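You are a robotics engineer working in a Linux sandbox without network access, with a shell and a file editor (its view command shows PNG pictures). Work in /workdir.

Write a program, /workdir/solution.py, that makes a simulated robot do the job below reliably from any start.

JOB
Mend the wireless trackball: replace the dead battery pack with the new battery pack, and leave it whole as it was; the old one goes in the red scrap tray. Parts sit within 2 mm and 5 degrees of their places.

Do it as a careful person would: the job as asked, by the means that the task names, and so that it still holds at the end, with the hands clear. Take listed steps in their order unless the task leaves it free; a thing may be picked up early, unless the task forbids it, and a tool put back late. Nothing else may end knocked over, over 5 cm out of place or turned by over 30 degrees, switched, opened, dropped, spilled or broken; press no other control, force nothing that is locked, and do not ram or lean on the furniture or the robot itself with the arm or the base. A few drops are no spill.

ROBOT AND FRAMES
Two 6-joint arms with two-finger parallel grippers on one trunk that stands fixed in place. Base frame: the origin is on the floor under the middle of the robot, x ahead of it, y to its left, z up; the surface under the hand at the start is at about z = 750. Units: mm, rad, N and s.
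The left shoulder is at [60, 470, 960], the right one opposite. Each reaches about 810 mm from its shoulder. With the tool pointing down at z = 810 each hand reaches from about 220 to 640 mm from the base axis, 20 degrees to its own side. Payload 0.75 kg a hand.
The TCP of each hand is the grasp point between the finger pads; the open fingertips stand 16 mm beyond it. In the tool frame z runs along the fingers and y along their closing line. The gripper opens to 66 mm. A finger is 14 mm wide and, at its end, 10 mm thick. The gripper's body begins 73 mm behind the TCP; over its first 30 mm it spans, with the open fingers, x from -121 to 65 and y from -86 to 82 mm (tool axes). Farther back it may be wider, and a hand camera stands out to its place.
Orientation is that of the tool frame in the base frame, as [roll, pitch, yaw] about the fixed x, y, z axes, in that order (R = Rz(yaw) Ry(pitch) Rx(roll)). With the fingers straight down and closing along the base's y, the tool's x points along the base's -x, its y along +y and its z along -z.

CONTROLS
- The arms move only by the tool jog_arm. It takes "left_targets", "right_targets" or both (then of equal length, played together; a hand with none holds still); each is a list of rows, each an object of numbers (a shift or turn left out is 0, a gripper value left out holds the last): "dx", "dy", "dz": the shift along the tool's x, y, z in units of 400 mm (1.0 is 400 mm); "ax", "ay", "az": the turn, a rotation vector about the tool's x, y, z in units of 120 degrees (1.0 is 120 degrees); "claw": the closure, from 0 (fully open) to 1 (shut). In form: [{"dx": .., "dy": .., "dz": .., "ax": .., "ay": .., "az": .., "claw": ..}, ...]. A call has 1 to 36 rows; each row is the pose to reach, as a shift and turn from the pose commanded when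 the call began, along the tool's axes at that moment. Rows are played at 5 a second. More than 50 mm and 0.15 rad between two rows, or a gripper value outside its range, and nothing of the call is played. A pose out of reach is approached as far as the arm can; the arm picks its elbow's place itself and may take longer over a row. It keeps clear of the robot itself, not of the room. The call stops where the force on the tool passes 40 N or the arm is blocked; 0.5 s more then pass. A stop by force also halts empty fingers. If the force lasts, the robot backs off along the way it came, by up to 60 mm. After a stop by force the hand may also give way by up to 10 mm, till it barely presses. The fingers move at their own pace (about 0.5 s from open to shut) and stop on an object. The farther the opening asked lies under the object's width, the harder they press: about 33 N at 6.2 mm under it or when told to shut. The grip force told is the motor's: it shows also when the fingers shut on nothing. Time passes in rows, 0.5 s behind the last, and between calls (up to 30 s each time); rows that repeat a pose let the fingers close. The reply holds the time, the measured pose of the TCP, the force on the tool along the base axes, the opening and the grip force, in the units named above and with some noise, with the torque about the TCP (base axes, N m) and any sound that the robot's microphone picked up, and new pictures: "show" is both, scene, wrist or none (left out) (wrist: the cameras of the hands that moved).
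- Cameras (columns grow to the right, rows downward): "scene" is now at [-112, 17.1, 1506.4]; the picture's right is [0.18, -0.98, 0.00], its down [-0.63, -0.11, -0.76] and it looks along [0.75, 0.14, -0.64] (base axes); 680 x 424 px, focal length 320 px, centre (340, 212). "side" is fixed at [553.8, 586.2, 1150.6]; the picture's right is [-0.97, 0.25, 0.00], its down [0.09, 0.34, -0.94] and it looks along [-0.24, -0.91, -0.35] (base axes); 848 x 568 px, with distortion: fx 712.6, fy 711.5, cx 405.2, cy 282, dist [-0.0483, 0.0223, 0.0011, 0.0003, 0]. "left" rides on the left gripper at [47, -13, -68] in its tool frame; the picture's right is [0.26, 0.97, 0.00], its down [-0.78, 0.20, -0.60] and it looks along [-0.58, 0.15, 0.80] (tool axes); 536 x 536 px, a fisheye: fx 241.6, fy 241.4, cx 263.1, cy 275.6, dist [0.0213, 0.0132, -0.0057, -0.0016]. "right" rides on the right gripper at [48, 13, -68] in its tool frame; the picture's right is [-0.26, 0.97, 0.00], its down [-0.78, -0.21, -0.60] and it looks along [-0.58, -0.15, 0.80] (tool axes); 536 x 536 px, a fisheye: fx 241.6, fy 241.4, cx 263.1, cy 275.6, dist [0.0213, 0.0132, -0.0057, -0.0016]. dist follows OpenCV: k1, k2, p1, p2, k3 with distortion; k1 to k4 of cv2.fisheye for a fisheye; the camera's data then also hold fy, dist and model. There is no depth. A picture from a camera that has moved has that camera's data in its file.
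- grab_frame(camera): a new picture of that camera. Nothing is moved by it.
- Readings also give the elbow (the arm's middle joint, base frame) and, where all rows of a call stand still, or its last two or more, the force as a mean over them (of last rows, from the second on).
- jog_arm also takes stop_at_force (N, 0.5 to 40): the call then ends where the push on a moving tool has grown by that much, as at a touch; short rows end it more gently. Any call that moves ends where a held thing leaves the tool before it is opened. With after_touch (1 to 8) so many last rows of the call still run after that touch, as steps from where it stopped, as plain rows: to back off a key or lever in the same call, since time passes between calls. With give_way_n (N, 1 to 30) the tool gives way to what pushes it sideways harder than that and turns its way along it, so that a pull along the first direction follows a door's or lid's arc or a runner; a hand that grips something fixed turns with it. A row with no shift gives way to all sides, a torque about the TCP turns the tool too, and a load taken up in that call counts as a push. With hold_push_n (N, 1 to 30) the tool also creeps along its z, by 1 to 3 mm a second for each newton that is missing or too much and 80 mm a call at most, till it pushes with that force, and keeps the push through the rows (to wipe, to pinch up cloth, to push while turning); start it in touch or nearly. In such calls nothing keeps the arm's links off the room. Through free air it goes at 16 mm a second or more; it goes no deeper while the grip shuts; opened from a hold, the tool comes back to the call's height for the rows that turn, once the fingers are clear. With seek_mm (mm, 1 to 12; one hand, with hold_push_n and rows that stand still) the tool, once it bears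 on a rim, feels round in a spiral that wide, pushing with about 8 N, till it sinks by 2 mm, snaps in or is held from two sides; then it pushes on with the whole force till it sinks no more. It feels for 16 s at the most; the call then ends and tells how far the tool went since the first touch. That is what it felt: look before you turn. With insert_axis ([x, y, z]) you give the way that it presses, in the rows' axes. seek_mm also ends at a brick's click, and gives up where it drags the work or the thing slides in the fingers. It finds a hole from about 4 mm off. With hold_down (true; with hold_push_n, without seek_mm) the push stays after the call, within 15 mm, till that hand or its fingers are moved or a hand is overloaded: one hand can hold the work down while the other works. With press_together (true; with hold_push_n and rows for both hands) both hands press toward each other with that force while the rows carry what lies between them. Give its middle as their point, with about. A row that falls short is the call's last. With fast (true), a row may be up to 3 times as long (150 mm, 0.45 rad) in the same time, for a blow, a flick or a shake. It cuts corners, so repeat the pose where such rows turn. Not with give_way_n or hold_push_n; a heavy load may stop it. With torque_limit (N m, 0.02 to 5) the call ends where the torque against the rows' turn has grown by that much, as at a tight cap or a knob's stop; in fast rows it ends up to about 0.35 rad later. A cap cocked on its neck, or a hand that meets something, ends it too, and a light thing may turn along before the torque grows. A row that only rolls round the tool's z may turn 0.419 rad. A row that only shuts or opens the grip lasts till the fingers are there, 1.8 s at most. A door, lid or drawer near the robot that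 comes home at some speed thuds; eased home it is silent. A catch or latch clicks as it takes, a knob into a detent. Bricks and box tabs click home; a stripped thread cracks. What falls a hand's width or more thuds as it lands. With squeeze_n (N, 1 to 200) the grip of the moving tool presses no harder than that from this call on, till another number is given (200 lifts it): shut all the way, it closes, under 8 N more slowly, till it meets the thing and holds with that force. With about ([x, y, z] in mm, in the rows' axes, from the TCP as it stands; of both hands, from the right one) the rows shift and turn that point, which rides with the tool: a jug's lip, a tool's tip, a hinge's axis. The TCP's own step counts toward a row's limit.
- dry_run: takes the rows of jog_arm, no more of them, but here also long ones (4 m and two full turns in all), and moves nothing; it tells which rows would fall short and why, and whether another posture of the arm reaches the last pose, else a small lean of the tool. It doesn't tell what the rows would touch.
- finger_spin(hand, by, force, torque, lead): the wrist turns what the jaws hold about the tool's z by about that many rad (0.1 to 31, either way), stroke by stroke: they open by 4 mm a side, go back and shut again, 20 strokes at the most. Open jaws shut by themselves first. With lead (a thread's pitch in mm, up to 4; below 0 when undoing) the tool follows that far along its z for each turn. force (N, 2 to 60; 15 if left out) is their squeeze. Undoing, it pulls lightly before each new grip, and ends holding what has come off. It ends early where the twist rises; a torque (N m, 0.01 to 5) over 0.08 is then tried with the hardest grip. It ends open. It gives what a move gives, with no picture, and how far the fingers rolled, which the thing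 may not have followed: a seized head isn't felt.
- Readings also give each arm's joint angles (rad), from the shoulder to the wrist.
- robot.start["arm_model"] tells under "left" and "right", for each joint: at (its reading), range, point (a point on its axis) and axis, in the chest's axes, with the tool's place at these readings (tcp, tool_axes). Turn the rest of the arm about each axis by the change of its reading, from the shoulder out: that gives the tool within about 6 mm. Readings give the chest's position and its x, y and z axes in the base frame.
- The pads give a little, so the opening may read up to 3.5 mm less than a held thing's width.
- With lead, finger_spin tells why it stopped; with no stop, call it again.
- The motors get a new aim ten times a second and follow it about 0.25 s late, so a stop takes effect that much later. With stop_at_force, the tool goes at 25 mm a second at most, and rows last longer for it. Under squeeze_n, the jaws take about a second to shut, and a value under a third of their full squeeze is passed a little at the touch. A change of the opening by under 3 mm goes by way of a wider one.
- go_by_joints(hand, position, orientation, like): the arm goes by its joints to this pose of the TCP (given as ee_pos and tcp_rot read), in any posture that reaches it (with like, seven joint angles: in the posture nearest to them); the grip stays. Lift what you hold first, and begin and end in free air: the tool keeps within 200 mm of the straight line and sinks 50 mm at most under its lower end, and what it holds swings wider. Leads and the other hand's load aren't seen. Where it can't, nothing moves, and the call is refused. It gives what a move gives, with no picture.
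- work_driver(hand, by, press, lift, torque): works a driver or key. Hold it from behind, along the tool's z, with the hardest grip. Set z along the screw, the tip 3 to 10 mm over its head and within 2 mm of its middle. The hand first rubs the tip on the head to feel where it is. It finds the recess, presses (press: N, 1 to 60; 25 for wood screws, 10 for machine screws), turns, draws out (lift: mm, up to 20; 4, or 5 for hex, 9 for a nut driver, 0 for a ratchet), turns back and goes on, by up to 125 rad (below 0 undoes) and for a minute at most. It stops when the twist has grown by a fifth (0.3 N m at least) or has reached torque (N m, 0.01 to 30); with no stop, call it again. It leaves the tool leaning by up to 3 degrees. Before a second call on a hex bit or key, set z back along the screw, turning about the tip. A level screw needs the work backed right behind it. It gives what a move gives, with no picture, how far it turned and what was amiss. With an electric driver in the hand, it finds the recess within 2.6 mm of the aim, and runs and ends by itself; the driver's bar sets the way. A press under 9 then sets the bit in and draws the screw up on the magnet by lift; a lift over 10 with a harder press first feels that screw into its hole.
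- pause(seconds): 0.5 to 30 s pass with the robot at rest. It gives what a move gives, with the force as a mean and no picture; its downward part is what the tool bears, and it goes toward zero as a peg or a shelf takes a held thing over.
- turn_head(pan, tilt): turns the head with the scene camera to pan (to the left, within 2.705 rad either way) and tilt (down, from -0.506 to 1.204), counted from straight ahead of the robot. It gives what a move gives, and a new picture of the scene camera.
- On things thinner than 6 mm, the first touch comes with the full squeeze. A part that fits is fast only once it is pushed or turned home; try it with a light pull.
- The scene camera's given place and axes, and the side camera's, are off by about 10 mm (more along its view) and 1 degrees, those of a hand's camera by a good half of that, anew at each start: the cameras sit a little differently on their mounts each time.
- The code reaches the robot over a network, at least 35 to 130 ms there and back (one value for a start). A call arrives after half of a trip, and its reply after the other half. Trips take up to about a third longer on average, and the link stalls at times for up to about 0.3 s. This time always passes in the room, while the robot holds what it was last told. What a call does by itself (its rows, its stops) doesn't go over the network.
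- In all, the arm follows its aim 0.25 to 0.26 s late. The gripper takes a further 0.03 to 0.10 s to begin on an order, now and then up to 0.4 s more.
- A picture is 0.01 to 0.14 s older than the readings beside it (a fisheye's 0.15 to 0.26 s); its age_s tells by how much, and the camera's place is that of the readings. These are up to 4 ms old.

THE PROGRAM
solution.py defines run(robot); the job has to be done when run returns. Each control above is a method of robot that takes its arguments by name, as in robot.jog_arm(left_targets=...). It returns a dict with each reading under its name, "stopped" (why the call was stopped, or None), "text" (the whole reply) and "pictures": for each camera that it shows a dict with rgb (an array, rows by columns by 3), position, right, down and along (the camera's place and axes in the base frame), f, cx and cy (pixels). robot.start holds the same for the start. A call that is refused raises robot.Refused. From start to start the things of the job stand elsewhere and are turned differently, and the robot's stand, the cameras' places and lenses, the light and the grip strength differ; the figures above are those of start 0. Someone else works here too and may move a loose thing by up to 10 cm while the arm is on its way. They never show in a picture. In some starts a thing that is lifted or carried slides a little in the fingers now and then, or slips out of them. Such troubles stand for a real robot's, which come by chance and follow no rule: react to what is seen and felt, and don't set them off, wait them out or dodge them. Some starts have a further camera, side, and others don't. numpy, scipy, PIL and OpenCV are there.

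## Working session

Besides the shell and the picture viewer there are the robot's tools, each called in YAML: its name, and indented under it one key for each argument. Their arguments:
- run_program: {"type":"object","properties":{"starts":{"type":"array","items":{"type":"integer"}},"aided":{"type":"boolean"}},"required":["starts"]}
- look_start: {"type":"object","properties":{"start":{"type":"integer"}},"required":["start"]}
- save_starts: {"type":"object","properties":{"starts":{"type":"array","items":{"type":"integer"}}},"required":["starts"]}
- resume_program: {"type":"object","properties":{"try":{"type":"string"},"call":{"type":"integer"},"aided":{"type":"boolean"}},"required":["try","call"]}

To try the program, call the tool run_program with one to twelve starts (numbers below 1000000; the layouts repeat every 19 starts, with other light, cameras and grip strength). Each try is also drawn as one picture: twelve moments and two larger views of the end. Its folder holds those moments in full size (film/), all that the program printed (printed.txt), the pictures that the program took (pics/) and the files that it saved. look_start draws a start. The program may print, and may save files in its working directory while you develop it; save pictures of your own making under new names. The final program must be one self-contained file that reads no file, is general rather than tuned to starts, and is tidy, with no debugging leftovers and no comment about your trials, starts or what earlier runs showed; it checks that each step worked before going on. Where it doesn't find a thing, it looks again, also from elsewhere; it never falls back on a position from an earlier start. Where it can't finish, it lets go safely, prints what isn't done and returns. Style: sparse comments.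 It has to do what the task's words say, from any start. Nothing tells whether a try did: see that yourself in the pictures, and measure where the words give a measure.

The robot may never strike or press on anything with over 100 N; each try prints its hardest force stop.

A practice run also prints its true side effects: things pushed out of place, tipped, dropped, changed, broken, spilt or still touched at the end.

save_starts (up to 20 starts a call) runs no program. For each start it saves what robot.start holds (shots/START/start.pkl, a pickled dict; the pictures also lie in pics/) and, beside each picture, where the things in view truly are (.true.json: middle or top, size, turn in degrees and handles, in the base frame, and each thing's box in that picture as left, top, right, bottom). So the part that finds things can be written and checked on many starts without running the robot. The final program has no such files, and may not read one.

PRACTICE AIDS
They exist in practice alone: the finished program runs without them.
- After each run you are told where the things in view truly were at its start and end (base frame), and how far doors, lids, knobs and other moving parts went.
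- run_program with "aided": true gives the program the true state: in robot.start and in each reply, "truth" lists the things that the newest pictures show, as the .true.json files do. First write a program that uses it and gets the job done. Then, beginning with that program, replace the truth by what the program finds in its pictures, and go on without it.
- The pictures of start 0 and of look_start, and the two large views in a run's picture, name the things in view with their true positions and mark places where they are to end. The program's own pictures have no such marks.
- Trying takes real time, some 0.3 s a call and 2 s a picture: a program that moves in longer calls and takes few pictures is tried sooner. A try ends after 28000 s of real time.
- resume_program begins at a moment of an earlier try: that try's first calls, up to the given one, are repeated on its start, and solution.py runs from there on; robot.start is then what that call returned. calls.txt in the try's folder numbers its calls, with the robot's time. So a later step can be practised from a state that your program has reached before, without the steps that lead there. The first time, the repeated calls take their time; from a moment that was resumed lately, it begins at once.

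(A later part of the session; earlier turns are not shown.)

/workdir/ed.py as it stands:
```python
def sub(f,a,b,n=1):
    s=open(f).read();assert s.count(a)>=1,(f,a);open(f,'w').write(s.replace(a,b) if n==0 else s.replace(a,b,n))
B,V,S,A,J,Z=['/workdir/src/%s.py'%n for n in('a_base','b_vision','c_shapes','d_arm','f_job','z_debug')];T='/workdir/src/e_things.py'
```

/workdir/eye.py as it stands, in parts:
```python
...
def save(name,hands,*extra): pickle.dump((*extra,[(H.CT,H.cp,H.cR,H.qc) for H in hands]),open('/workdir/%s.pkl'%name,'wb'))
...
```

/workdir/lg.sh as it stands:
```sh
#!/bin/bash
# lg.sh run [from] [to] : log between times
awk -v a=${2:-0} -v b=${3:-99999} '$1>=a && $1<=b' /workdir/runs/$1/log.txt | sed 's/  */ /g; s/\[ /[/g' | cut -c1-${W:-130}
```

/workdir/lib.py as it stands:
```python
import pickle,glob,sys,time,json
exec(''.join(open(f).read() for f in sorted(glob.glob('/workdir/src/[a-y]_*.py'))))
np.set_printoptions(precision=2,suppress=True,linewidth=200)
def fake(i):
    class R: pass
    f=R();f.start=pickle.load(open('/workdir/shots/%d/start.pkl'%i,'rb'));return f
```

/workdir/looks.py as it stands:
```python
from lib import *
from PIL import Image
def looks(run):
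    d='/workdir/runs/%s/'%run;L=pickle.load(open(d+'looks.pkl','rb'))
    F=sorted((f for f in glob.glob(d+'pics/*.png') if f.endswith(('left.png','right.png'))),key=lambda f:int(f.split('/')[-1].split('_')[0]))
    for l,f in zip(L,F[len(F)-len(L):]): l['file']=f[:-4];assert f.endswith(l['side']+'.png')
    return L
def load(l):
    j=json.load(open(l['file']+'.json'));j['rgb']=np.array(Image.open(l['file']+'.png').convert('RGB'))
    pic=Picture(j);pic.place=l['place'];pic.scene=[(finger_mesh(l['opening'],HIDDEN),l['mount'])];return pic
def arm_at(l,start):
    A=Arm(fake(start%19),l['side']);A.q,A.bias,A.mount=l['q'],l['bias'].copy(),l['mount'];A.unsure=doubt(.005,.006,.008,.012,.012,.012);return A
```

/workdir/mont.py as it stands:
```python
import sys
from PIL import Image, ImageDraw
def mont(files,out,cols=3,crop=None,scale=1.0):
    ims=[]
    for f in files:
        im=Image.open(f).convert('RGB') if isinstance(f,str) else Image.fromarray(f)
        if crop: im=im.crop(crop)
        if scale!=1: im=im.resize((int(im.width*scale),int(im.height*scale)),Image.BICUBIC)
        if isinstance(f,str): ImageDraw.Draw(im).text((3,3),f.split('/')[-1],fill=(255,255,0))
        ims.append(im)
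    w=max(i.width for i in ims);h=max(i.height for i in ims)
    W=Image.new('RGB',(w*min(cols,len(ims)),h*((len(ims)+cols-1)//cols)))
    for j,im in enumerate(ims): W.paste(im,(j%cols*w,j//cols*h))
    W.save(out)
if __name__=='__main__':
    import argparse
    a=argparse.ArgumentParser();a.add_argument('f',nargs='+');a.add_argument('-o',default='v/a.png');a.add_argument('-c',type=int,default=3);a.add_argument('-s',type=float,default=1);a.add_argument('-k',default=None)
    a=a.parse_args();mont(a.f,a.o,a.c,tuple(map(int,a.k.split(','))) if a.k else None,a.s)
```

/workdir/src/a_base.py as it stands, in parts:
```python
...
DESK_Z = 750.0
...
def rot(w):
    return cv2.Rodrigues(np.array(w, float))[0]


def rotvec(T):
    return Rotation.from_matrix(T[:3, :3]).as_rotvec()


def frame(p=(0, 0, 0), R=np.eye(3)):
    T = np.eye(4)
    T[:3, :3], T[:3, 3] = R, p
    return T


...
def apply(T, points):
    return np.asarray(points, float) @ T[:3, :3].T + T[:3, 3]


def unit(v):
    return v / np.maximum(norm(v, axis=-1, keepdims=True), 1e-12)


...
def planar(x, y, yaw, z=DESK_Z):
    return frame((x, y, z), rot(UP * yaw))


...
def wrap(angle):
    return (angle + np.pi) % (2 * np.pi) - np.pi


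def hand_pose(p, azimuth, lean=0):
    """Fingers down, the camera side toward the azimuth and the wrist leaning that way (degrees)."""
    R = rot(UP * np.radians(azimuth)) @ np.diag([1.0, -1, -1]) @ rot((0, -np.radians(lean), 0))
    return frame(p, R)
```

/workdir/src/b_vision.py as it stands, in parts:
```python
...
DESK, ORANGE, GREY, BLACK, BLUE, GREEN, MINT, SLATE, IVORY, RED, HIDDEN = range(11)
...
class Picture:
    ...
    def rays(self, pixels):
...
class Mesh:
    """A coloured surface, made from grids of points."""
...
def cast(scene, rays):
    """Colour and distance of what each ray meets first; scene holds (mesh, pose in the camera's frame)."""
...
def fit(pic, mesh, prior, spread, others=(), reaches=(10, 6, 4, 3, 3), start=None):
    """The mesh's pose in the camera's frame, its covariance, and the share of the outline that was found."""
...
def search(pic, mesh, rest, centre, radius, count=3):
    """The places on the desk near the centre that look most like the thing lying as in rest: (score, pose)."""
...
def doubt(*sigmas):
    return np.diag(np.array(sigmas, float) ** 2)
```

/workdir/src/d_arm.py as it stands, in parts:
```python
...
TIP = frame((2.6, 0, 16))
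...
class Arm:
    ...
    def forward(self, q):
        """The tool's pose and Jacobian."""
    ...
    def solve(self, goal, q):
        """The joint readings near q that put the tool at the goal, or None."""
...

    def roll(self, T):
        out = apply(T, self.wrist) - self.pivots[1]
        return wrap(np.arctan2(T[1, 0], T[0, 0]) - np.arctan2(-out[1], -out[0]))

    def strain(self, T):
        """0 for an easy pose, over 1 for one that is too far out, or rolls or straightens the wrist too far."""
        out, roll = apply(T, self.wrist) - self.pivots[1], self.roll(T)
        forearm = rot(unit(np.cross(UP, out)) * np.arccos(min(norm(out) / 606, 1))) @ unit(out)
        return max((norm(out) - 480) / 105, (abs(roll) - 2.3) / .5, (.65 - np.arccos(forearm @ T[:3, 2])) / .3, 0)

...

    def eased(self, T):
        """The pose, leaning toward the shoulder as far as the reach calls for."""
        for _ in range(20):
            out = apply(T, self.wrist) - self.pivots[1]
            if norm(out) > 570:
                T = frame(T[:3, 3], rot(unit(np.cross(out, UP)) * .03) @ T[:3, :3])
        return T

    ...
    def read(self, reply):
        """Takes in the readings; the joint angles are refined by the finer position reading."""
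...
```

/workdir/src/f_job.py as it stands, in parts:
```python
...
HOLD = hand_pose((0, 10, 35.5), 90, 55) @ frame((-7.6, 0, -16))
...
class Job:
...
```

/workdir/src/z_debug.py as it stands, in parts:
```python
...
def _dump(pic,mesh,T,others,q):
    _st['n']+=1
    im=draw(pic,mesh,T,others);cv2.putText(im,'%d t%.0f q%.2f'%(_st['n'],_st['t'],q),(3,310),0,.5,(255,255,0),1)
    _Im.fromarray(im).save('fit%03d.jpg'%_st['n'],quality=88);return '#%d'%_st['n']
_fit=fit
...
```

```bash
cd /workdir; python3 - <<'EOF'
from lib import *
j=Job(fake(10));R,L=j.arms
print(L.limits.T,L.zero,L.pivots,L.wrist)
def raw(A,goal,q):
    q=q.copy()
    for _ in range(60):
        T,J=A.forward(q);st=np.linalg.solve(J,np.r_[goal[:3,3]-T[:3,3],rotvec(goal@inv(T))]);q+=st*min(1,.2/max(abs(st).max(),1e-9))
    return q
body=planar(264,49,np.radians(18))
qh=L.solve(L.home,L.q);print('home',qh)
for sh in ((0,60,55),(0,12,22),(0,0,0)):
    g=body@frame(sh)@HOLD;print(g[:3,3],raw(L,g,qh),L.strain(g),L.roll(g))
EOF
W=130 ./lg.sh 029_start1 39 62 | grep move | tail -3;  W=130 ./lg.sh 029_start18 420 470 | grep -v search | cut -c1-110 | head -40
```

```text
[[-3.05 -1.82  0.03 -3.05 -1.83 -3.05]
 [ 3.05  1.22  3.11  3.05  2.2   3.05]] [1.09 0.51 0.84 0.   1.8  1.08] [[  60.09  469.99  912.  ]
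 [  60.09  469.99  960.  ]
 [ 152.66  293.87 1192.3 ]
 [ 243.42  120.95 1235.4 ]
 [ 288.91   34.54 1257.  ]
 [ 288.01   35.74 1152.3 ]] [  -0.     -0.   -199.72]
home [ 0.34 -0.47  2.22  0.    1.39  0.34]
[239.67 123.89 855.9 ] [ 0.98  0.17  2.56  2.71  0.57 -2.94] 0.3296040600114207 -0.281133189168032
[254.5   78.24 822.9 ] [ 1.02  0.38  2.39  2.8   0.6  -2.99] 0.22864459090931563 -0.23295297922540126
[258.21  66.83 800.9 ] [ 1.03  0.48  2.33  2.83  0.64 -3.02] 0.08925159387611367 -0.2233407818827824
 57.1 move l [460.1 44.1 772.4] err [-1.1 -0. -2.1] [0.2 0.3 -0.2] Fz 2.0 op 66.1 
 58.5 move l [461.4 43.9 768.7] err [0.3 -0.2 -1.8] [-0.1 -0.2 -0.3] Fz 1.0 op 66.1 push 0
 59.7 move l [461.6 42.3 775.8] err [0.5 -1.8 5.3] [-0.4 -0.2 0.2] Fz -4.0 op 66.1 push 0
 421.4 move r [403.7 -122.1 788.4] err [-0.1 1.1 0.6] [0.2 -0.2 0.1] Fz 3.0 op 66.1 
 421.4 sight r cover [400.7 -128.5 762. ] [0. 0. 2.] q [0.85] #95 0.1s b [0 -9 13 -96 16 -34]
 423.4 move r [398.8 -122.3 776.1] err [-1.8 2.5 0.3] [-0.1 0.4 0.3] Fz 3.0 op 66.1 
 425.0 move r [399.9 -126. 772.3] err [-0.7 -1.2 0.4] [-0. 0.2 -0.1] Fz 3.0 op 66.1 push 0
 426.6 grip r (0, 25) 56.2 [399. -126.9 772.6]
 428.8 move r [400.5 -124.6 829.5] err [1.5 2.2 3. ] [0.1 -0.2 -0.3] Fz -4.0 op 56.2 
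 428.8 feel [-0. 7.5 -5.6] [-180. -8. 90.] q 0.73 #96
 428.8 == lower_into_seat right
 431.1 move r [418.6 -26.4 834.9] err [-2.8 3.5 -0.9] [0.4 0. 0.4] Fz -0.0 op 56.2 
 431.1 feel [0.1 7.4 -5.7] [180. -8. 90.] q 0.88 #97
 431.1 sight r trackball [400.7 -13.7 750. ] [0. 0. -34.] q [0.16, 0.58, 0.21] #98 2.5s b [0 -11 12 -92 17 -34
 431.1 ** TROUBLE the right hand cannot reach [384. -39. 822.]
 431.1 == recover
 431.1 !! unsuited [0.1 7.4 -5.7] [180. -8. 90.]
 431.1 == set_aside right
 431.1 == locate trackball right
 439.3 move r [362.4 -65.5 999.8] err [-0.4 -1. -0.2] [-0.2 0. 0.1] Fz -5.0 op 56.2 
 439.3 sight r trackball NONE q [0.0] #99 1.0s b [0 -11 12 -92 17 -34]
 444.1 move r [378.8 -77.4 1002.2] err [1.5 -1.5 2.2] [0.1 -0.1 -0.1] Fz -5.0 op 56.2 
 444.1 sight r trackball NONE q [0.04] #100 1.2s b [0 -11 12 -92 17 -34]
 446.6 move r [375.2 -74.2 999.4] err [-0.2 0.1 -0.6] [0.1 0.1 0.1] Fz 3.0 op 56.2 
 446.6 sight r trackball NONE q [0.02] #101 0.8s b [0 -11 12 -92 17 -34]
 449.1 move r [310.9 -31.5 1003.2] err [-1.2 -0.3 3.2] [0. 0. 0.] Fz -2.0 op 56.2 
 449.1 sight r trackball NONE q [0.01] #102 1.6s b [0 -11 12 -92 17 -34]
 452.6 move r [398. -95.3 999.8] err [0.8 -2.6 -0.2] [-0.2 0.1 0.1] Fz -4.0 op 56.2 
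 452.6 sight r trackball NONE q [0.08] #103 1.7s b [0 -11 12 -92 17 -34]
 456.2 move r [328.7 -199. 1001.2] err [-1.3 1. 1.2] [-0.2 0.2 0.4] Fz 2.0 op 56.2 
 456.2 sight r trackball NONE q [0.46] #104 1.5s b [0 -11 12 -92 17 -34]
 459.8 move r [479.8 -198.6 1000.9] err [-0.2 1.4 0.9] [0.2 -0.4 0.1] Fz -4.0 op 56.2 
 459.8 sight r trackball NONE q [0.21, 0.18, 0.14] #105 1.5s b [0 -11 12 -92 17 -34]
 464.4 move r [249.1 -2.5 996.6] err [-0.1 -1.9 -3.4] [0.1 0.1 0.1] Fz -4.0 op 56.2 
 464.4 sight r trackball NONE q [0.25, 0.47, 0.12] #106 1.4s b [0 -11 12 -92 17 -34]
 467.4 move r [328. -46.1 991.7] err [-0.8 -4.8 -8.3] [-0.8 0.6 0.2] Fz -3.0 op 56.2 
 467.4 sight r trackball NONE q [0.0] #107 1.0s b [0 -11 12 -92 17 -34]
 467.4 ** TROUBLE the trackball is not to be seen
 467.4 == recover
 467.4 !! unsuited [0.1 7.4 -5.7] [180. -8. 90.]
 467.4 == set_aside right
 467.4 == locate trackball right
 470.0 move r [362.5 -66.2 993.8] err [-0.2 -1.7 -6.2] [-0.6 0.5 0.3] Fz -5.0 op 56.2 
```

```bash
cd /workdir; W=130 ./lg.sh 029_start18 322 404 | grep 'feel\|seated\|grip\|push\|==' | cut -c1-100; W=130 ./lg.sh 029_start12 310 346 | grep 'feel\|seated' | cut -c1-100
```

```text
 323.6 feel [0.1 3.3 -2.8] [-179. 26. -89.] q 0.93 #56
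 325.6 feel [0.1 3.1 -2.6] [-179. 26. -89.] q 0.92 #58
 328.6 feel [0.1 2.9 -2.5] [-179. 26. -89.] q 0.89 #60
 330.4 feel [0.1 3. -2.6] [-179. 26. -89.] q 0.89 #62
 333.5 move r [421.5 -34.2 780.8] err [1. 1.9 2.3] [0.9 0.3 -0.8] Fz 16.0 op 23.5 push 12
 334.4 feel [-0. 2.2 -4. ] [-179. 17. -89.] q 0.87 #64
 334.4 seated True [0.5 2.3 4.5] [9.4 0.3 -1.5] q 0.87 #65
 336.5 grip r (33.4,) 33.2 [422.9 -32. 783.6]
 338.1 == press_home new pack
 338.1 seated True [-0. 1.9 0.5] [0. 0.3 -0.8] q 0.65 #68
 354.8 move r [419.4 -35.2 790.8] err [-0.3 0.4 2.3] [0. -0.1 0.1] Fz 4.0 op 4.8 push 0
 356.2 move r [419.8 -34.8 790.8] err [0.1 0.7 2.3] [0.2 -0. -0. ] Fz 3.0 op 4.8 push 0
 358.2 move r [421.1 -34.4 790. ] err [1.4 1.2 1.5] [0.6 -0.2 -0. ] Fz 20.0 op 4.9 push 18
 360.2 move r [421. -34.1 789.9] err [1.3 1.4 1.4] [0.6 -0.2 -0.3] Fz 25.0 op 4.9 push 28
 376.5 move r [423. -33.5 781.1] err [0.8 1. 1.2] [0.1 -0.4 0. ] Fz 2.0 op 32.5 push 0
 378.1 grip r (0, 25) 23.0 [423.5 -34.1 782.6]
 378.1 == lower_into_seat right
 379.7 feel [0. -3.5 -4.2] [180. 5. -90.] q 0.89 #75
 381.6 feel [0.1 -3.1 -4.7] [180. 5. -89.] q 0.94 #78
 383.9 feel [0. -3.1 -4.7] [-180. 6. -89.] q 0.94 #80
 385.9 feel [-0.2 -4.6 -3. ] [180. 4. -90.] q 0.93 #82
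 388.4 move r [420. -33.5 779.8] err [0.2 1.7 1.2] [0.1 -0.1 -0.1] Fz 12.0 op 23.0 push 12
 389.4 feel [-0.3 -5.1 -2.5] [180. 3. -90.] q 0.92 #84
 389.4 seated True [0. 0.7 1. ] [1. -0.4 -0. ] q 0.92 #85
 391.3 grip r (33.0,) 33.4 [421.1 -32.3 780.7]
 392.9 == press_home new pack
 392.9 seated True [0. -0. 1.6] [1.3 -0.5 0.1] q 0.91 #88
 403.9 move r [422.2 -29.9 789. ] err [0.8 0.3 0.5] [0.3 -0.1 -0. ] Fz 4.0 op 4.7 push 0
 317.0 feel [-0.7 -2.6 0.7] [-180. -18. -90.] q 0.96 #47
 325.3 feel [-0.8 -2.6 0.5] [179. -17. -90.] q 0.93 #48
 327.7 feel [-0.5 0. -3.9] [179. -8. -90.] q 0.95 #51
 330.5 feel [-0.4 0.2 -4.2] [180. -8. -89.] q 0.94 #53
 332.8 feel [-0.6 -0.1 -3.7] [179. -9. -89.] q 0.95 #55
 335.1 feel [-0.6 -0. -3.7] [179. -8. -89.] q 0.96 #57
 337.5 feel [-0.6 -0.2 -3.6] [179. -9. -89.] q 0.96 #59
 341.9 feel [-0.7 -0.4 -3.4] [179. -10. -89.] q 0.93 #61
 341.9 seated True [0.2 -0. 3.6] [-0.1 -0.2 0.9] q 0.93 #62
```

```bash
cd /workdir; python3 mont.py runs/029_start18/fit0{61,62,63,64,67,68,75,88}.jpg runs/029_start12/fit0{46,48,51,53}.jpg -c 4 -s 1.2
```

```text
(no output)
```

View /workdir/v/a.png

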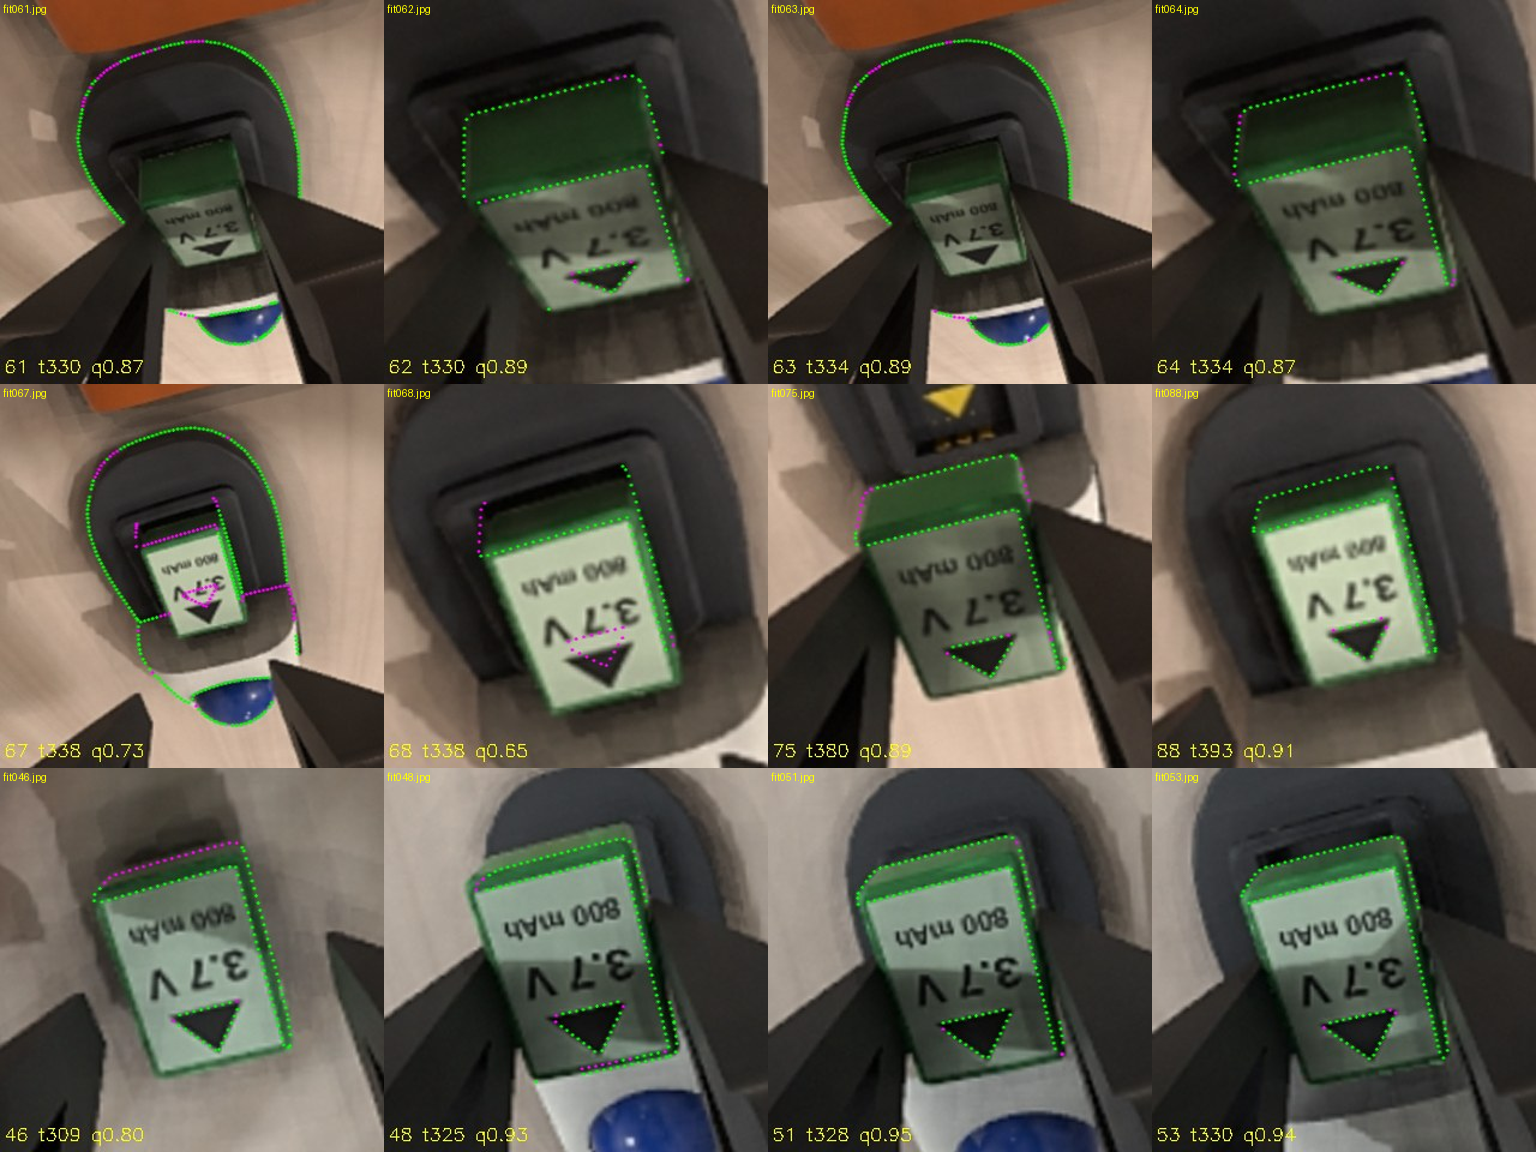

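```bash
cd /workdir; cat > t_feel.py <<'EOF'
from looks import *
import re
J=Job(fake(0));TH={t.name:t for t in (J.cover,J.dead,J.new,J.tray)}
def seqs(run):
    L=looks(run);lines=open('/workdir/runs/%s/log.txt'%run).read().split('\n');out=[];beh=None;cur=None
    for l in lines:
        if not l.strip(): continue
        t=float(l.split()[0])
        m=re.search(r'sight . (trackball|scrap tray) \[ *([-\d.]+) +([-\d.]+) +[-\d.]+ *\] \[ *[-\d.]+ +[-\d.]+ +([-\d.]+)',l)
        if m: beh=(t,m[1],planar(float(m[2]),float(m[3]),np.radians(float(m[4]))))
        if ' grip ' in l and '(0, 25)' in l: cur=[];out.append(cur)
        if ' feel ' in l:
            x=[x for x in L if abs(x['t']-t)<.06 and x['held']]
            if x: cur.append((x[0],beh if beh and beh[0]==t else None))
    return [s for s in out if s]
def old(pic,mesh,mount,in_hand,others):
    axes=np.kron(np.eye(2),in_hand[:3,:3]);spread=axes.T@doubt(3,1,3,.02,.08,.02)@axes
    seen,_,share=fit(pic,mesh,mount@in_hand,spread,others)
    for slid in ((0,0,7),(6,0,4),(-6,0,4),(0,0,-5))*int(share<.7):
        again=fit(pic,mesh,mount@frame(slid)@in_hand,spread*2,others)
        seen,_,share=again if again[2]>share+.05 else (seen,None,share)
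    return seen,share
def new(pic,mesh,mount,in_hand,others):
    axes=np.kron(np.eye(2),in_hand[:3,:3]);spread=axes.T@doubt(3,1,3,.02,.08,.02)@axes
    s=fit(pic,mesh,mount@in_hand,axes.T@doubt(3,1,3,.01,.002,.01)@axes,others,(8,4))[0]
    seen,_,share=fit(pic,mesh,mount@in_hand,axes.T@doubt(3,1,3,.02,.02,.02)@axes,others,(3,2,2),s)
    s2,q2=old(pic,mesh,mount,in_hand,others)
    return (s2,q2) if q2>share+.06 else (seen,share)
if __name__=='__main__':
  for run in sys.argv[1:]:
    for s in seqs(run):
        th=TH[s[0][0]['held']]
        for f in (old,new):
            ih=s[0][0]['in_hand'];g=inv(ih)@TIP;row=['%.0f %.0f/%.0f:'%(g[1,3],g[2,3],np.degrees(np.arcsin(g[1,2])))]
            for l,b in s:
                pic=load(l);others=pic.scene[:1]+([((J.tray.mesh if b[1][0]=='s' else Mesh(*J.body.grids)),inv(pic.place)@b[2])] if b else [])
                seen,q=f(pic,th.mesh,l['mount'],ih,others);ih=inv(l['mount'])@seen;g=inv(ih)@TIP
                row.append('%.0f %.0f/%.0f(%d)'%(g[1,3],g[2,3],np.degrees(np.arcsin(g[1,2])),q*100))
            if th is not J.cover or 'c' in run: print(run[4:],th.name[:4],f.__name__,'  '.join(row))
EOF
python3 t_feel.py 029_start12 029_start18 029_start11 029_start4 028_start12 028_start4 029_start2
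```

```text
start12 dead old 0 1/10:  -1 2/8(93)  0 3/14(81)  -1 2/9(90)
start12 dead new 0 1/10:  -1 0/10(94)  -0 2/10(76)  -0 2/9(89)
start12 new  old -0 -3/-10:  -3 1/-18(95)  -3 1/-17(92)  0 -4/-8(95)  0 -4/-8(93)  -0 -4/-9(94)  0 -4/-8(95)  -0 -4/-9(95)  -0 -3/-10(92)
start12 new  new -0 -3/-10:  -0 -4/-10(96)  -2 0/-17(91)  -3 0/-17(92)  -3 0/-18(92)  -0 -3/-9(94)  -0 -4/-9(95)  -0 -4/-9(95)  -0 -3/-9(94)
start18 dead old 0 0/10:  0 2/8(87)  2 5/17(73)  1 3/9(85)
start18 dead new 0 0/10:  -0 -0/10(87)  2 5/17(73)  1 3/9(85)
start18 new  old 2 -1/26:  2 -2/26(92)  2 -2/26(89)  4 -3/26(79)  3 -3/26(92)  3 -3/26(92)  3 -3/26(89)  3 -3/26(89)  2 -4/17(87)
start18 new  new 2 -1/26:  2 -2/26(92)  2 -2/26(90)  4 -3/26(81)  3 -3/26(92)  3 -3/26(92)  3 -3/26(90)  3 -2/26(89)  2 -4/17(87)
start18 new  old 0 1/15:  -4 -4/5(88)  -3 -5/5(93)  -3 -5/6(93)  -5 -3/4(92)  -5 -3/3(91)
start18 new  new 0 1/15:  -4 -4/5(88)  -3 -5/5(92)  -3 -5/6(92)  -4 -4/5(92)  -4 -3/4(94)
start11 dead old 2 2/10:  1 2/7(87)  3 4/17(83)  2 2/9(86)
start11 dead new 2 2/10:  1 0/9(88)  1 2/9(74)  1 2/9(86)
start11 new  old 1 -3/-10:  1 -3/-10(97)  1 -3/-10(98)  1 -3/-9(96)  1 -3/-8(89)  1 -3/-8(92)  1 -3/-8(93)  1 -3/-9(92)  1 -3/-9(94)
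start11 new  new 1 -3/-10:  1 -3/-10(96)  1 -3/-10(98)  1 -3/-9(96)  1 -3/-8(89)  1 -3/-9(92)  1 -3/-8(94)  1 -3/-9(93)  1 -3/-9(95)
start4 dead old 1 0/10:  -0 -0/10(86)  0 0/11(76)  0 1/11(87)
start4 dead new 1 0/10:  -0 -0/11(88)  0 -0/11(76)  0 0/12(87)
start4 new  old 0 -3/-0:  0 -3/-1(94)  0 -3/-1(94)  0 -3/-1(87)
start4 new  new 0 -3/-0:  0 -3/-1(96)  0 -3/-1(95)  0 -3/-1(88)
start4 new  old -1 -1/20:  -0 -1/20(94)  0 -1/20(88)  0 4/17(87)  0 4/17(81)  -1 5/16(94)  -0 5/16(92)  -1 5/16(94)
start4 new  new -1 -1/20:  0 -1/20(95)  0 -1/20(93)  0 4/17(87)  0 4/17(82)  -0 5/16(90)  -0 5/16(90)  -1 5/16(96)
start4 new  old -0 -1/10:  0 -2/10(94)  0 -2/10(95)  1 -2/11(95)  1 -2/11(93)  1 0/8(94)
start4 new  new -0 -1/10:  0 -2/10(96)  0 -2/10(96)  0 -2/10(95)  1 -2/11(93)  0 1/10(89)
start12 dead old 0 1/10:  -1 1/9(93)  -1 3/8(76)  -1 3/8(83)
start12 dead new 0 1/10:  -2 -0/10(94)  -0 3/14(83)  -0 2/14(82)
start12 new  old 0 1/-15:  0 1/-15(94)  -0 2/-18(91)  1 -0/-12(95)  1 -0/-12(93)  0 1/-16(94)  1 0/-13(93)  0 1/-14(95)  0 1/-15(94)
start12 new  new 0 1/-15:  0 1/-15(95)  0 1/-15(95)  1 -1/-14(95)  1 -0/-13(93)  0 1/-14(94)  1 1/-14(94)  0 1/-14(95)  0 1/-15(93)
start4 dead old 0 1/10:  -0 0/9(88)  0 4/16(75)  0 3/15(85)
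start4 dead new 0 1/10:  -0 0/10(90)  0 4/16(75)  0 3/16(87)
start4 new  old -0 -2/-0:  -1 4/4(94)  -0 6/3(95)  -0 6/3(93)
start4 new  new -0 -2/-0:  -1 4/4(94)  -0 6/3(95)  -0 7/3(95)
start2 dead old 2 0/10:  1 1/9(83)  2 2/9(71)  1 2/9(87)
start2 dead new 2 0/10:  1 0/10(84)  2 2/10(72)  1 1/10(86)
start2 new  old 1 -1/-10:  1 -2/-9(96)  0 -1/-11(84)  1 -1/-12(93)  1 -0/-11(87)  1 -0/-11(85)  1 0/-13(95)
start2 new  new 1 -1/-10:  1 -2/-9(95)  1 -1/-9(86)  1 -1/-11(96)  1 -0/-11(89)  1 -0/-11(87)  1 0/-12(95)
```

```bash
cd /workdir; python3 - <<'EOF'
import re,glob,collections,numpy as np
D=collections.defaultdict(list)
for f in glob.glob('runs/02[89]*/log.txt'):
    for l in open(f):
        m=re.search(r'sight . ([a-z ]+?) (\[|NONE).*q \[([^\]]*)\]',l)
        if m and m[3]: D[m[1],m[2]].append(max(map(float,m[3].split(','))))
for k,v in D.items(): print(k,len(v),np.sort(v)[:8] if k[1]=='[' else np.sort(v)[-5:],np.median(v))
EOF
cat > /tmp/e1.py <<'EOF'
from ed import *
s=open(A).read()
a=s.index("    def roll(self, T):"); b=s.index("    def eased(self, T):")
s=s[:a]+'''    def posture(self, T):
        """Roughly, for a pose: the wrist's distance from the shoulder, the forearm's roll, the wrist's bend and roll."""
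        out, y, z = apply(T, self.wrist) - self.pivots[1], T[:3, 1], T[:3, 2]
        side = unit(np.array([-out[1], out[0], 0]))
        pitch = rot(side * np.arccos(min(norm(out) / 606, 1)))
        forearm, under = pitch @ unit(out), pitch @ rot(side * np.pi / 2) @ unit(out)
        bend = np.arccos(forearm @ z)
        hinge = side * (under @ z) - under * (side @ z)
        return norm(out), np.arctan2(side @ z, under @ z), bend, np.arctan2(hinge @ T[:3, 0], hinge @ y) * -1

    def strain(self, T):
        """0 for an easy pose, over 1 for one that is too far out or too near to a joint's limit."""
        far, twisted, bend, roll = self.posture(T)
        return max((far - 480) / 105, (abs(twisted) - 1.1) / .6, (.65 - bend) / .3, (bend - 1.85) / .2,
                   (abs(roll) - 2.3) / .5, 0)

    def lookout(self, spot, height):
        """A pose within reach from which the camera sees the spot past the fingers and what they hold."""
        out = spot[:2] - self.pivots[1, :2]
        best = norm(out) + height * (.15 if self.held else -.25)
        far = np.clip(best, 300, np.sqrt(560 ** 2 - (DESK_Z + height - self.wrist[2] - self.pivots[1, 2]) ** 2))
        lean = np.clip(np.degrees(np.arctan2(best - far, height)), 0, 35 if self.held else 0)
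        place = self.pivots[1, :2] + unit(out) * far
        return hand_pose((*place, DESK_Z + height), np.degrees(np.arctan2(-out[1], -out[0])), lean)

'''+s[b:]
open(A,'w').write(s)
EOF
python3 - <<'EOF'
import sys; sys.path.insert(0,'/workdir'); exec(open('/tmp/e1.py').read())
from lib import *
j=Job(fake(10));R,L=j.arms
for A in j.arms:
  for q in ([.9,.3,1.5,.4,1.2,.7],[.5,0,2,-1,.7,-2],[.5,.3,1,0,1.2,2.5]):
    q=np.array(q);T=A.forward(q)[0];out=apply(T,A.wrist)-A.pivots[1];print(q,np.array(A.posture(T)),wrap(np.arctan2(T[1,0],T[0,0])-np.arctan2(-out[1],-out[0])))
t=time.time()
for _ in range(1000): A.strain(T)
print(time.time()-t)
EOF
```

```text
('scrap tray', '[') 77 [0.71 0.72 0.75 0.76 0.8  0.8  0.8  0.81] 0.93
('trackball', '[') 769 [0.46 0.52 0.53 0.58 0.62 0.62 0.63 0.66] 0.94
('cover', '[') 52 [0.69 0.75 0.75 0.77 0.79 0.8  0.82 0.82] 0.93
('new pack', '[') 70 [0.74 0.75 0.79 0.8  0.8  0.8  0.8  0.81] 0.89
('trackball', 'NONE') 26 [0.35 0.39 0.46 0.47 0.5 ] 0.04
('cover', 'NONE') 73 [0.34 0.34 0.35 0.35 0.36] 0.3
('scrap tray', 'NONE') 2 [0.33 0.35] 0.33999999999999997
('new pack', 'NONE') 1 [0.] 0.0
[0.9 0.3 1.5 0.4 1.2 0.7] [481.55   0.4    1.21  -0.7 ] -0.7909803744412778
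[ 0.5  0.   2.  -1.   0.7 -2. ] [375.71  -0.99   0.71   2.02] 2.801271244464494
[0.5 0.3 1.  0.  1.2 2.5] [557.68  -0.     1.2   -2.5 ] -2.392504457943952
[0.9 0.3 1.5 0.4 1.2 0.7] [481.48  -0.4    1.21   0.7 ] 0.7907382369922593
[ 0.5  0.   2.  -1.   0.7 -2. ] [375.75   0.99   0.71  -2.02] -2.8007234438426
[0.5 0.3 1.  0.  1.2 2.5] [557.57   0.     1.2    2.5 ] 2.3925738137254555
0.2142941951751709
```

```bash
cd /workdir; sed -i 's/bend, np.arctan2(hinge @ T\[:3, 0\], hinge @ y) \* -1/bend, -np.arctan2(hinge @ T[:3, 0], hinge @ y)/' src/d_arm.py; python3 - <<'EOF'
import re,glob,os
fs=[]
for f in sorted(glob.glob('runs/02[89]*/log.txt')):
    for l in open(f):
        m=re.search(r'sight . trackball \[.*q \[([^\]]*)\] #(\d+)',l)
        if m and max(map(float,m[1].split(',')))<.72: print(f[5:16],l.strip()[:100].replace('  ',' '));fs.append(f[:-7]+'fit%03d.jpg'%int(m[2]))
os.system('python3 mont.py %s -c 5 -s 1'%' '.join(fs[:15]))
EOF
```

```text
028_start4/ 140.8  sight r trackball [391.4 -56.4 750. ] [0. 0. 0.] q [0.46] #24 0.7s b [ 0 8 -8 1 -7 4]
029_start1/ 467.5  sight l trackball [418.7  6.5 750. ] [0. 0. 3.] q [0.53] #100 1.3s b [ 0 -7 17 -56 -6 
029_start1/ 537.3  sight l trackball [420.7  4.6 750. ] [0. 0. 4.] q [0.67] #140 1.3s b [ 0 -8 22 -66 -15 
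029_start1/ 540.5  sight l trackball [419.7  5.1 750. ] [0. 0. 4.] q [0.68] #141 1.4s b [ 0 -11 25 -67 -12 
029_start11 321.9  sight l trackball [347.9 -25. 750. ] [0. 0. 2.] q [0.52, 0.17, 0.07] #49 1.7s b [ 0 17 -
029_start18 343.5  sight r trackball [421.5 -11.1 750. ] [0. 0. 1.] q [0.71, 0.7, 0.7] #69 1.7s b [ 0  7  0
029_start18 347.1  sight r trackball [419.4 -10.2 750. ] [0. 0. 1.] q [0.66] #70 1.3s b [ 0  5  2 -65 -11 -
029_start18 350.2  sight r trackball [419.  -9.9 750. ] [0. 0. 1.] q [0.71] #71 1.3s b [ 0  3  3 -64 -12 -
029_start18 367.4  sight r trackball [420.3 -9. 750. ] [0. 0. 2.] q [0.7, 0.7, 0.7] #73 1.8s b [ 0  2  6 
029_start18 431.1  sight r trackball [400.7 -13.7 750. ] [ 0.  0. -34.] q [0.16, 0.58, 0.21] #98 2.5s b [ 0
029_start18 488.5  sight r trackball [406.9 -10.8 750. ] [ 0.  0. -36.] q [0.62] #113 1.2s b [ 0 -14  6 -9
029_start18 599.2  sight l trackball [400.7 -5.2 750. ] [0. 0. 3.] q [0.62, 0.62, 0.61] #145 2.8s b [ 0 -12 
029_start18 603.4  sight l trackball [401.3 -4.9 750. ] [0. 0. 3.] q [0.63, 0.61, 0.6] #146 2.2s b [ 0 -9 17 
```

View /workdir/v/a.png

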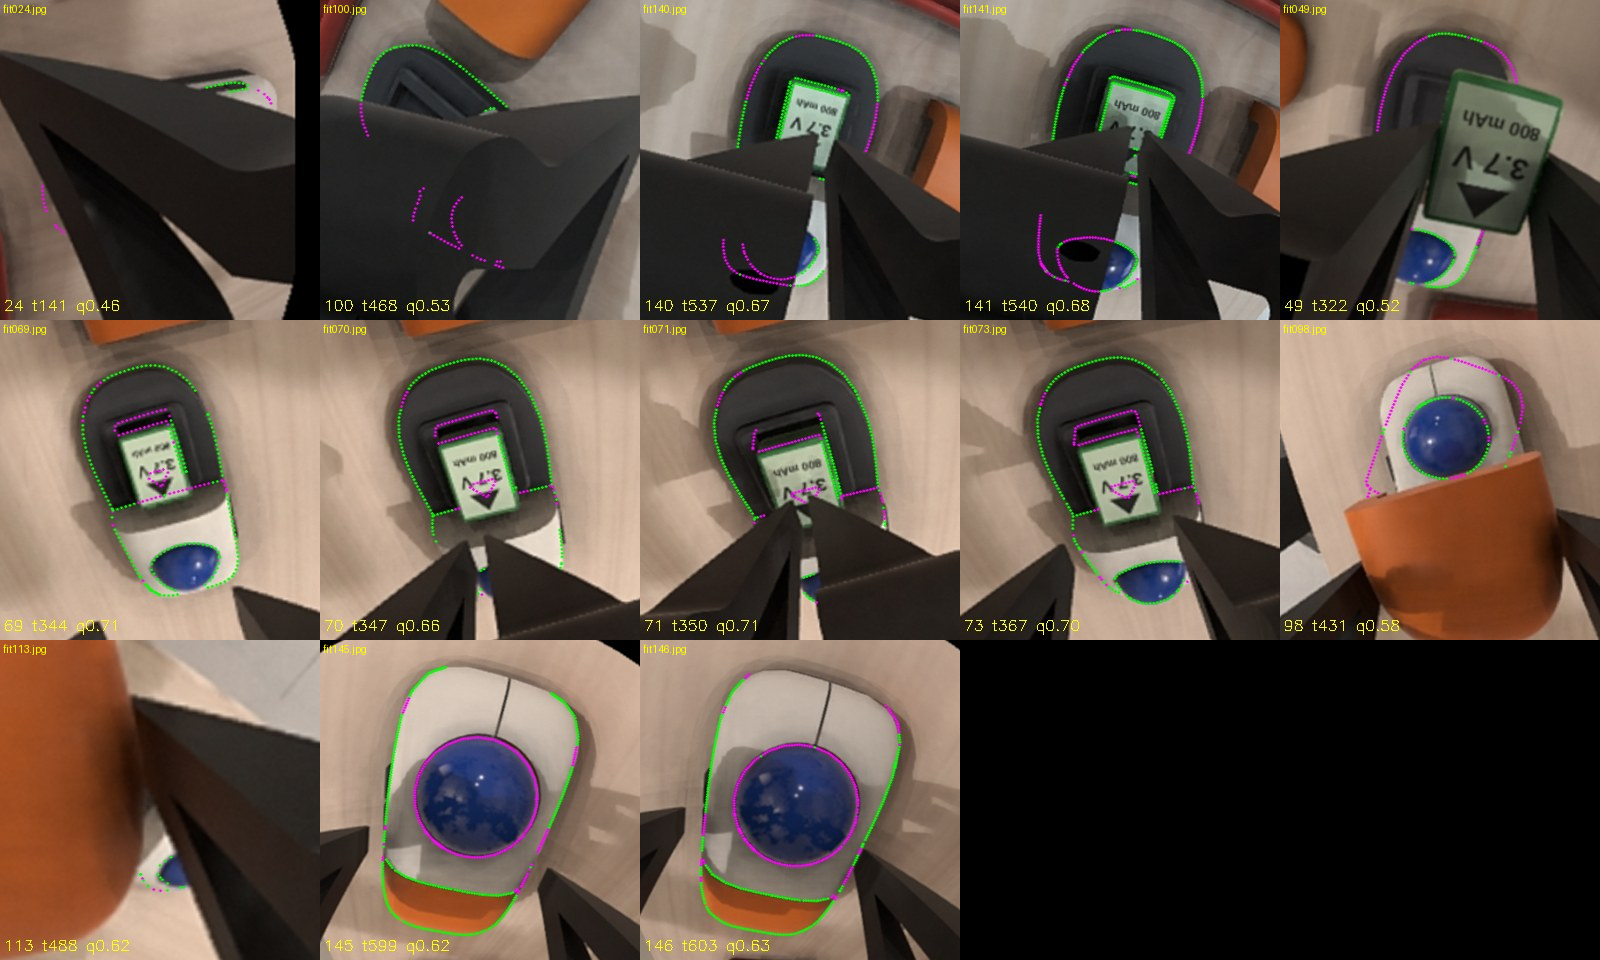

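```bash
cd /workdir; cat > t_mask.py <<'EOF'
from looks import *
ims=[]
for run,ts in (('029_start1',(537.3,467.5,421)),('029_start18',(350.2,330.4,431.1))):
    L=looks(run)
    for t in ts:
        l=min(L,key=lambda l:abs(l['t']-t));p=load(l);g=np.mgrid[0:536:2,0:536:2][::-1].transpose(1,2,0).astype(float)
        k=(cast(p.scene,p.rays(g.reshape(-1,2)))[0].reshape(268,268)==HIDDEN).repeat(2,0).repeat(2,1)
        im=(255*(p.rgb/255)**.6).astype(np.uint8);im[k^ndimage.binary_erosion(k)]=(255,255,0);cv2.putText(im,'%s %.0f'%(l['side'],l['opening']),(3,20),0,.6,(255,255,0),1);ims.append(im)
Image.fromarray(np.vstack([np.hstack(ims[:3]),np.hstack(ims[3:])])).save('v/a.png')
EOF
python3 t_mask.py
```

```text
(no output)
```

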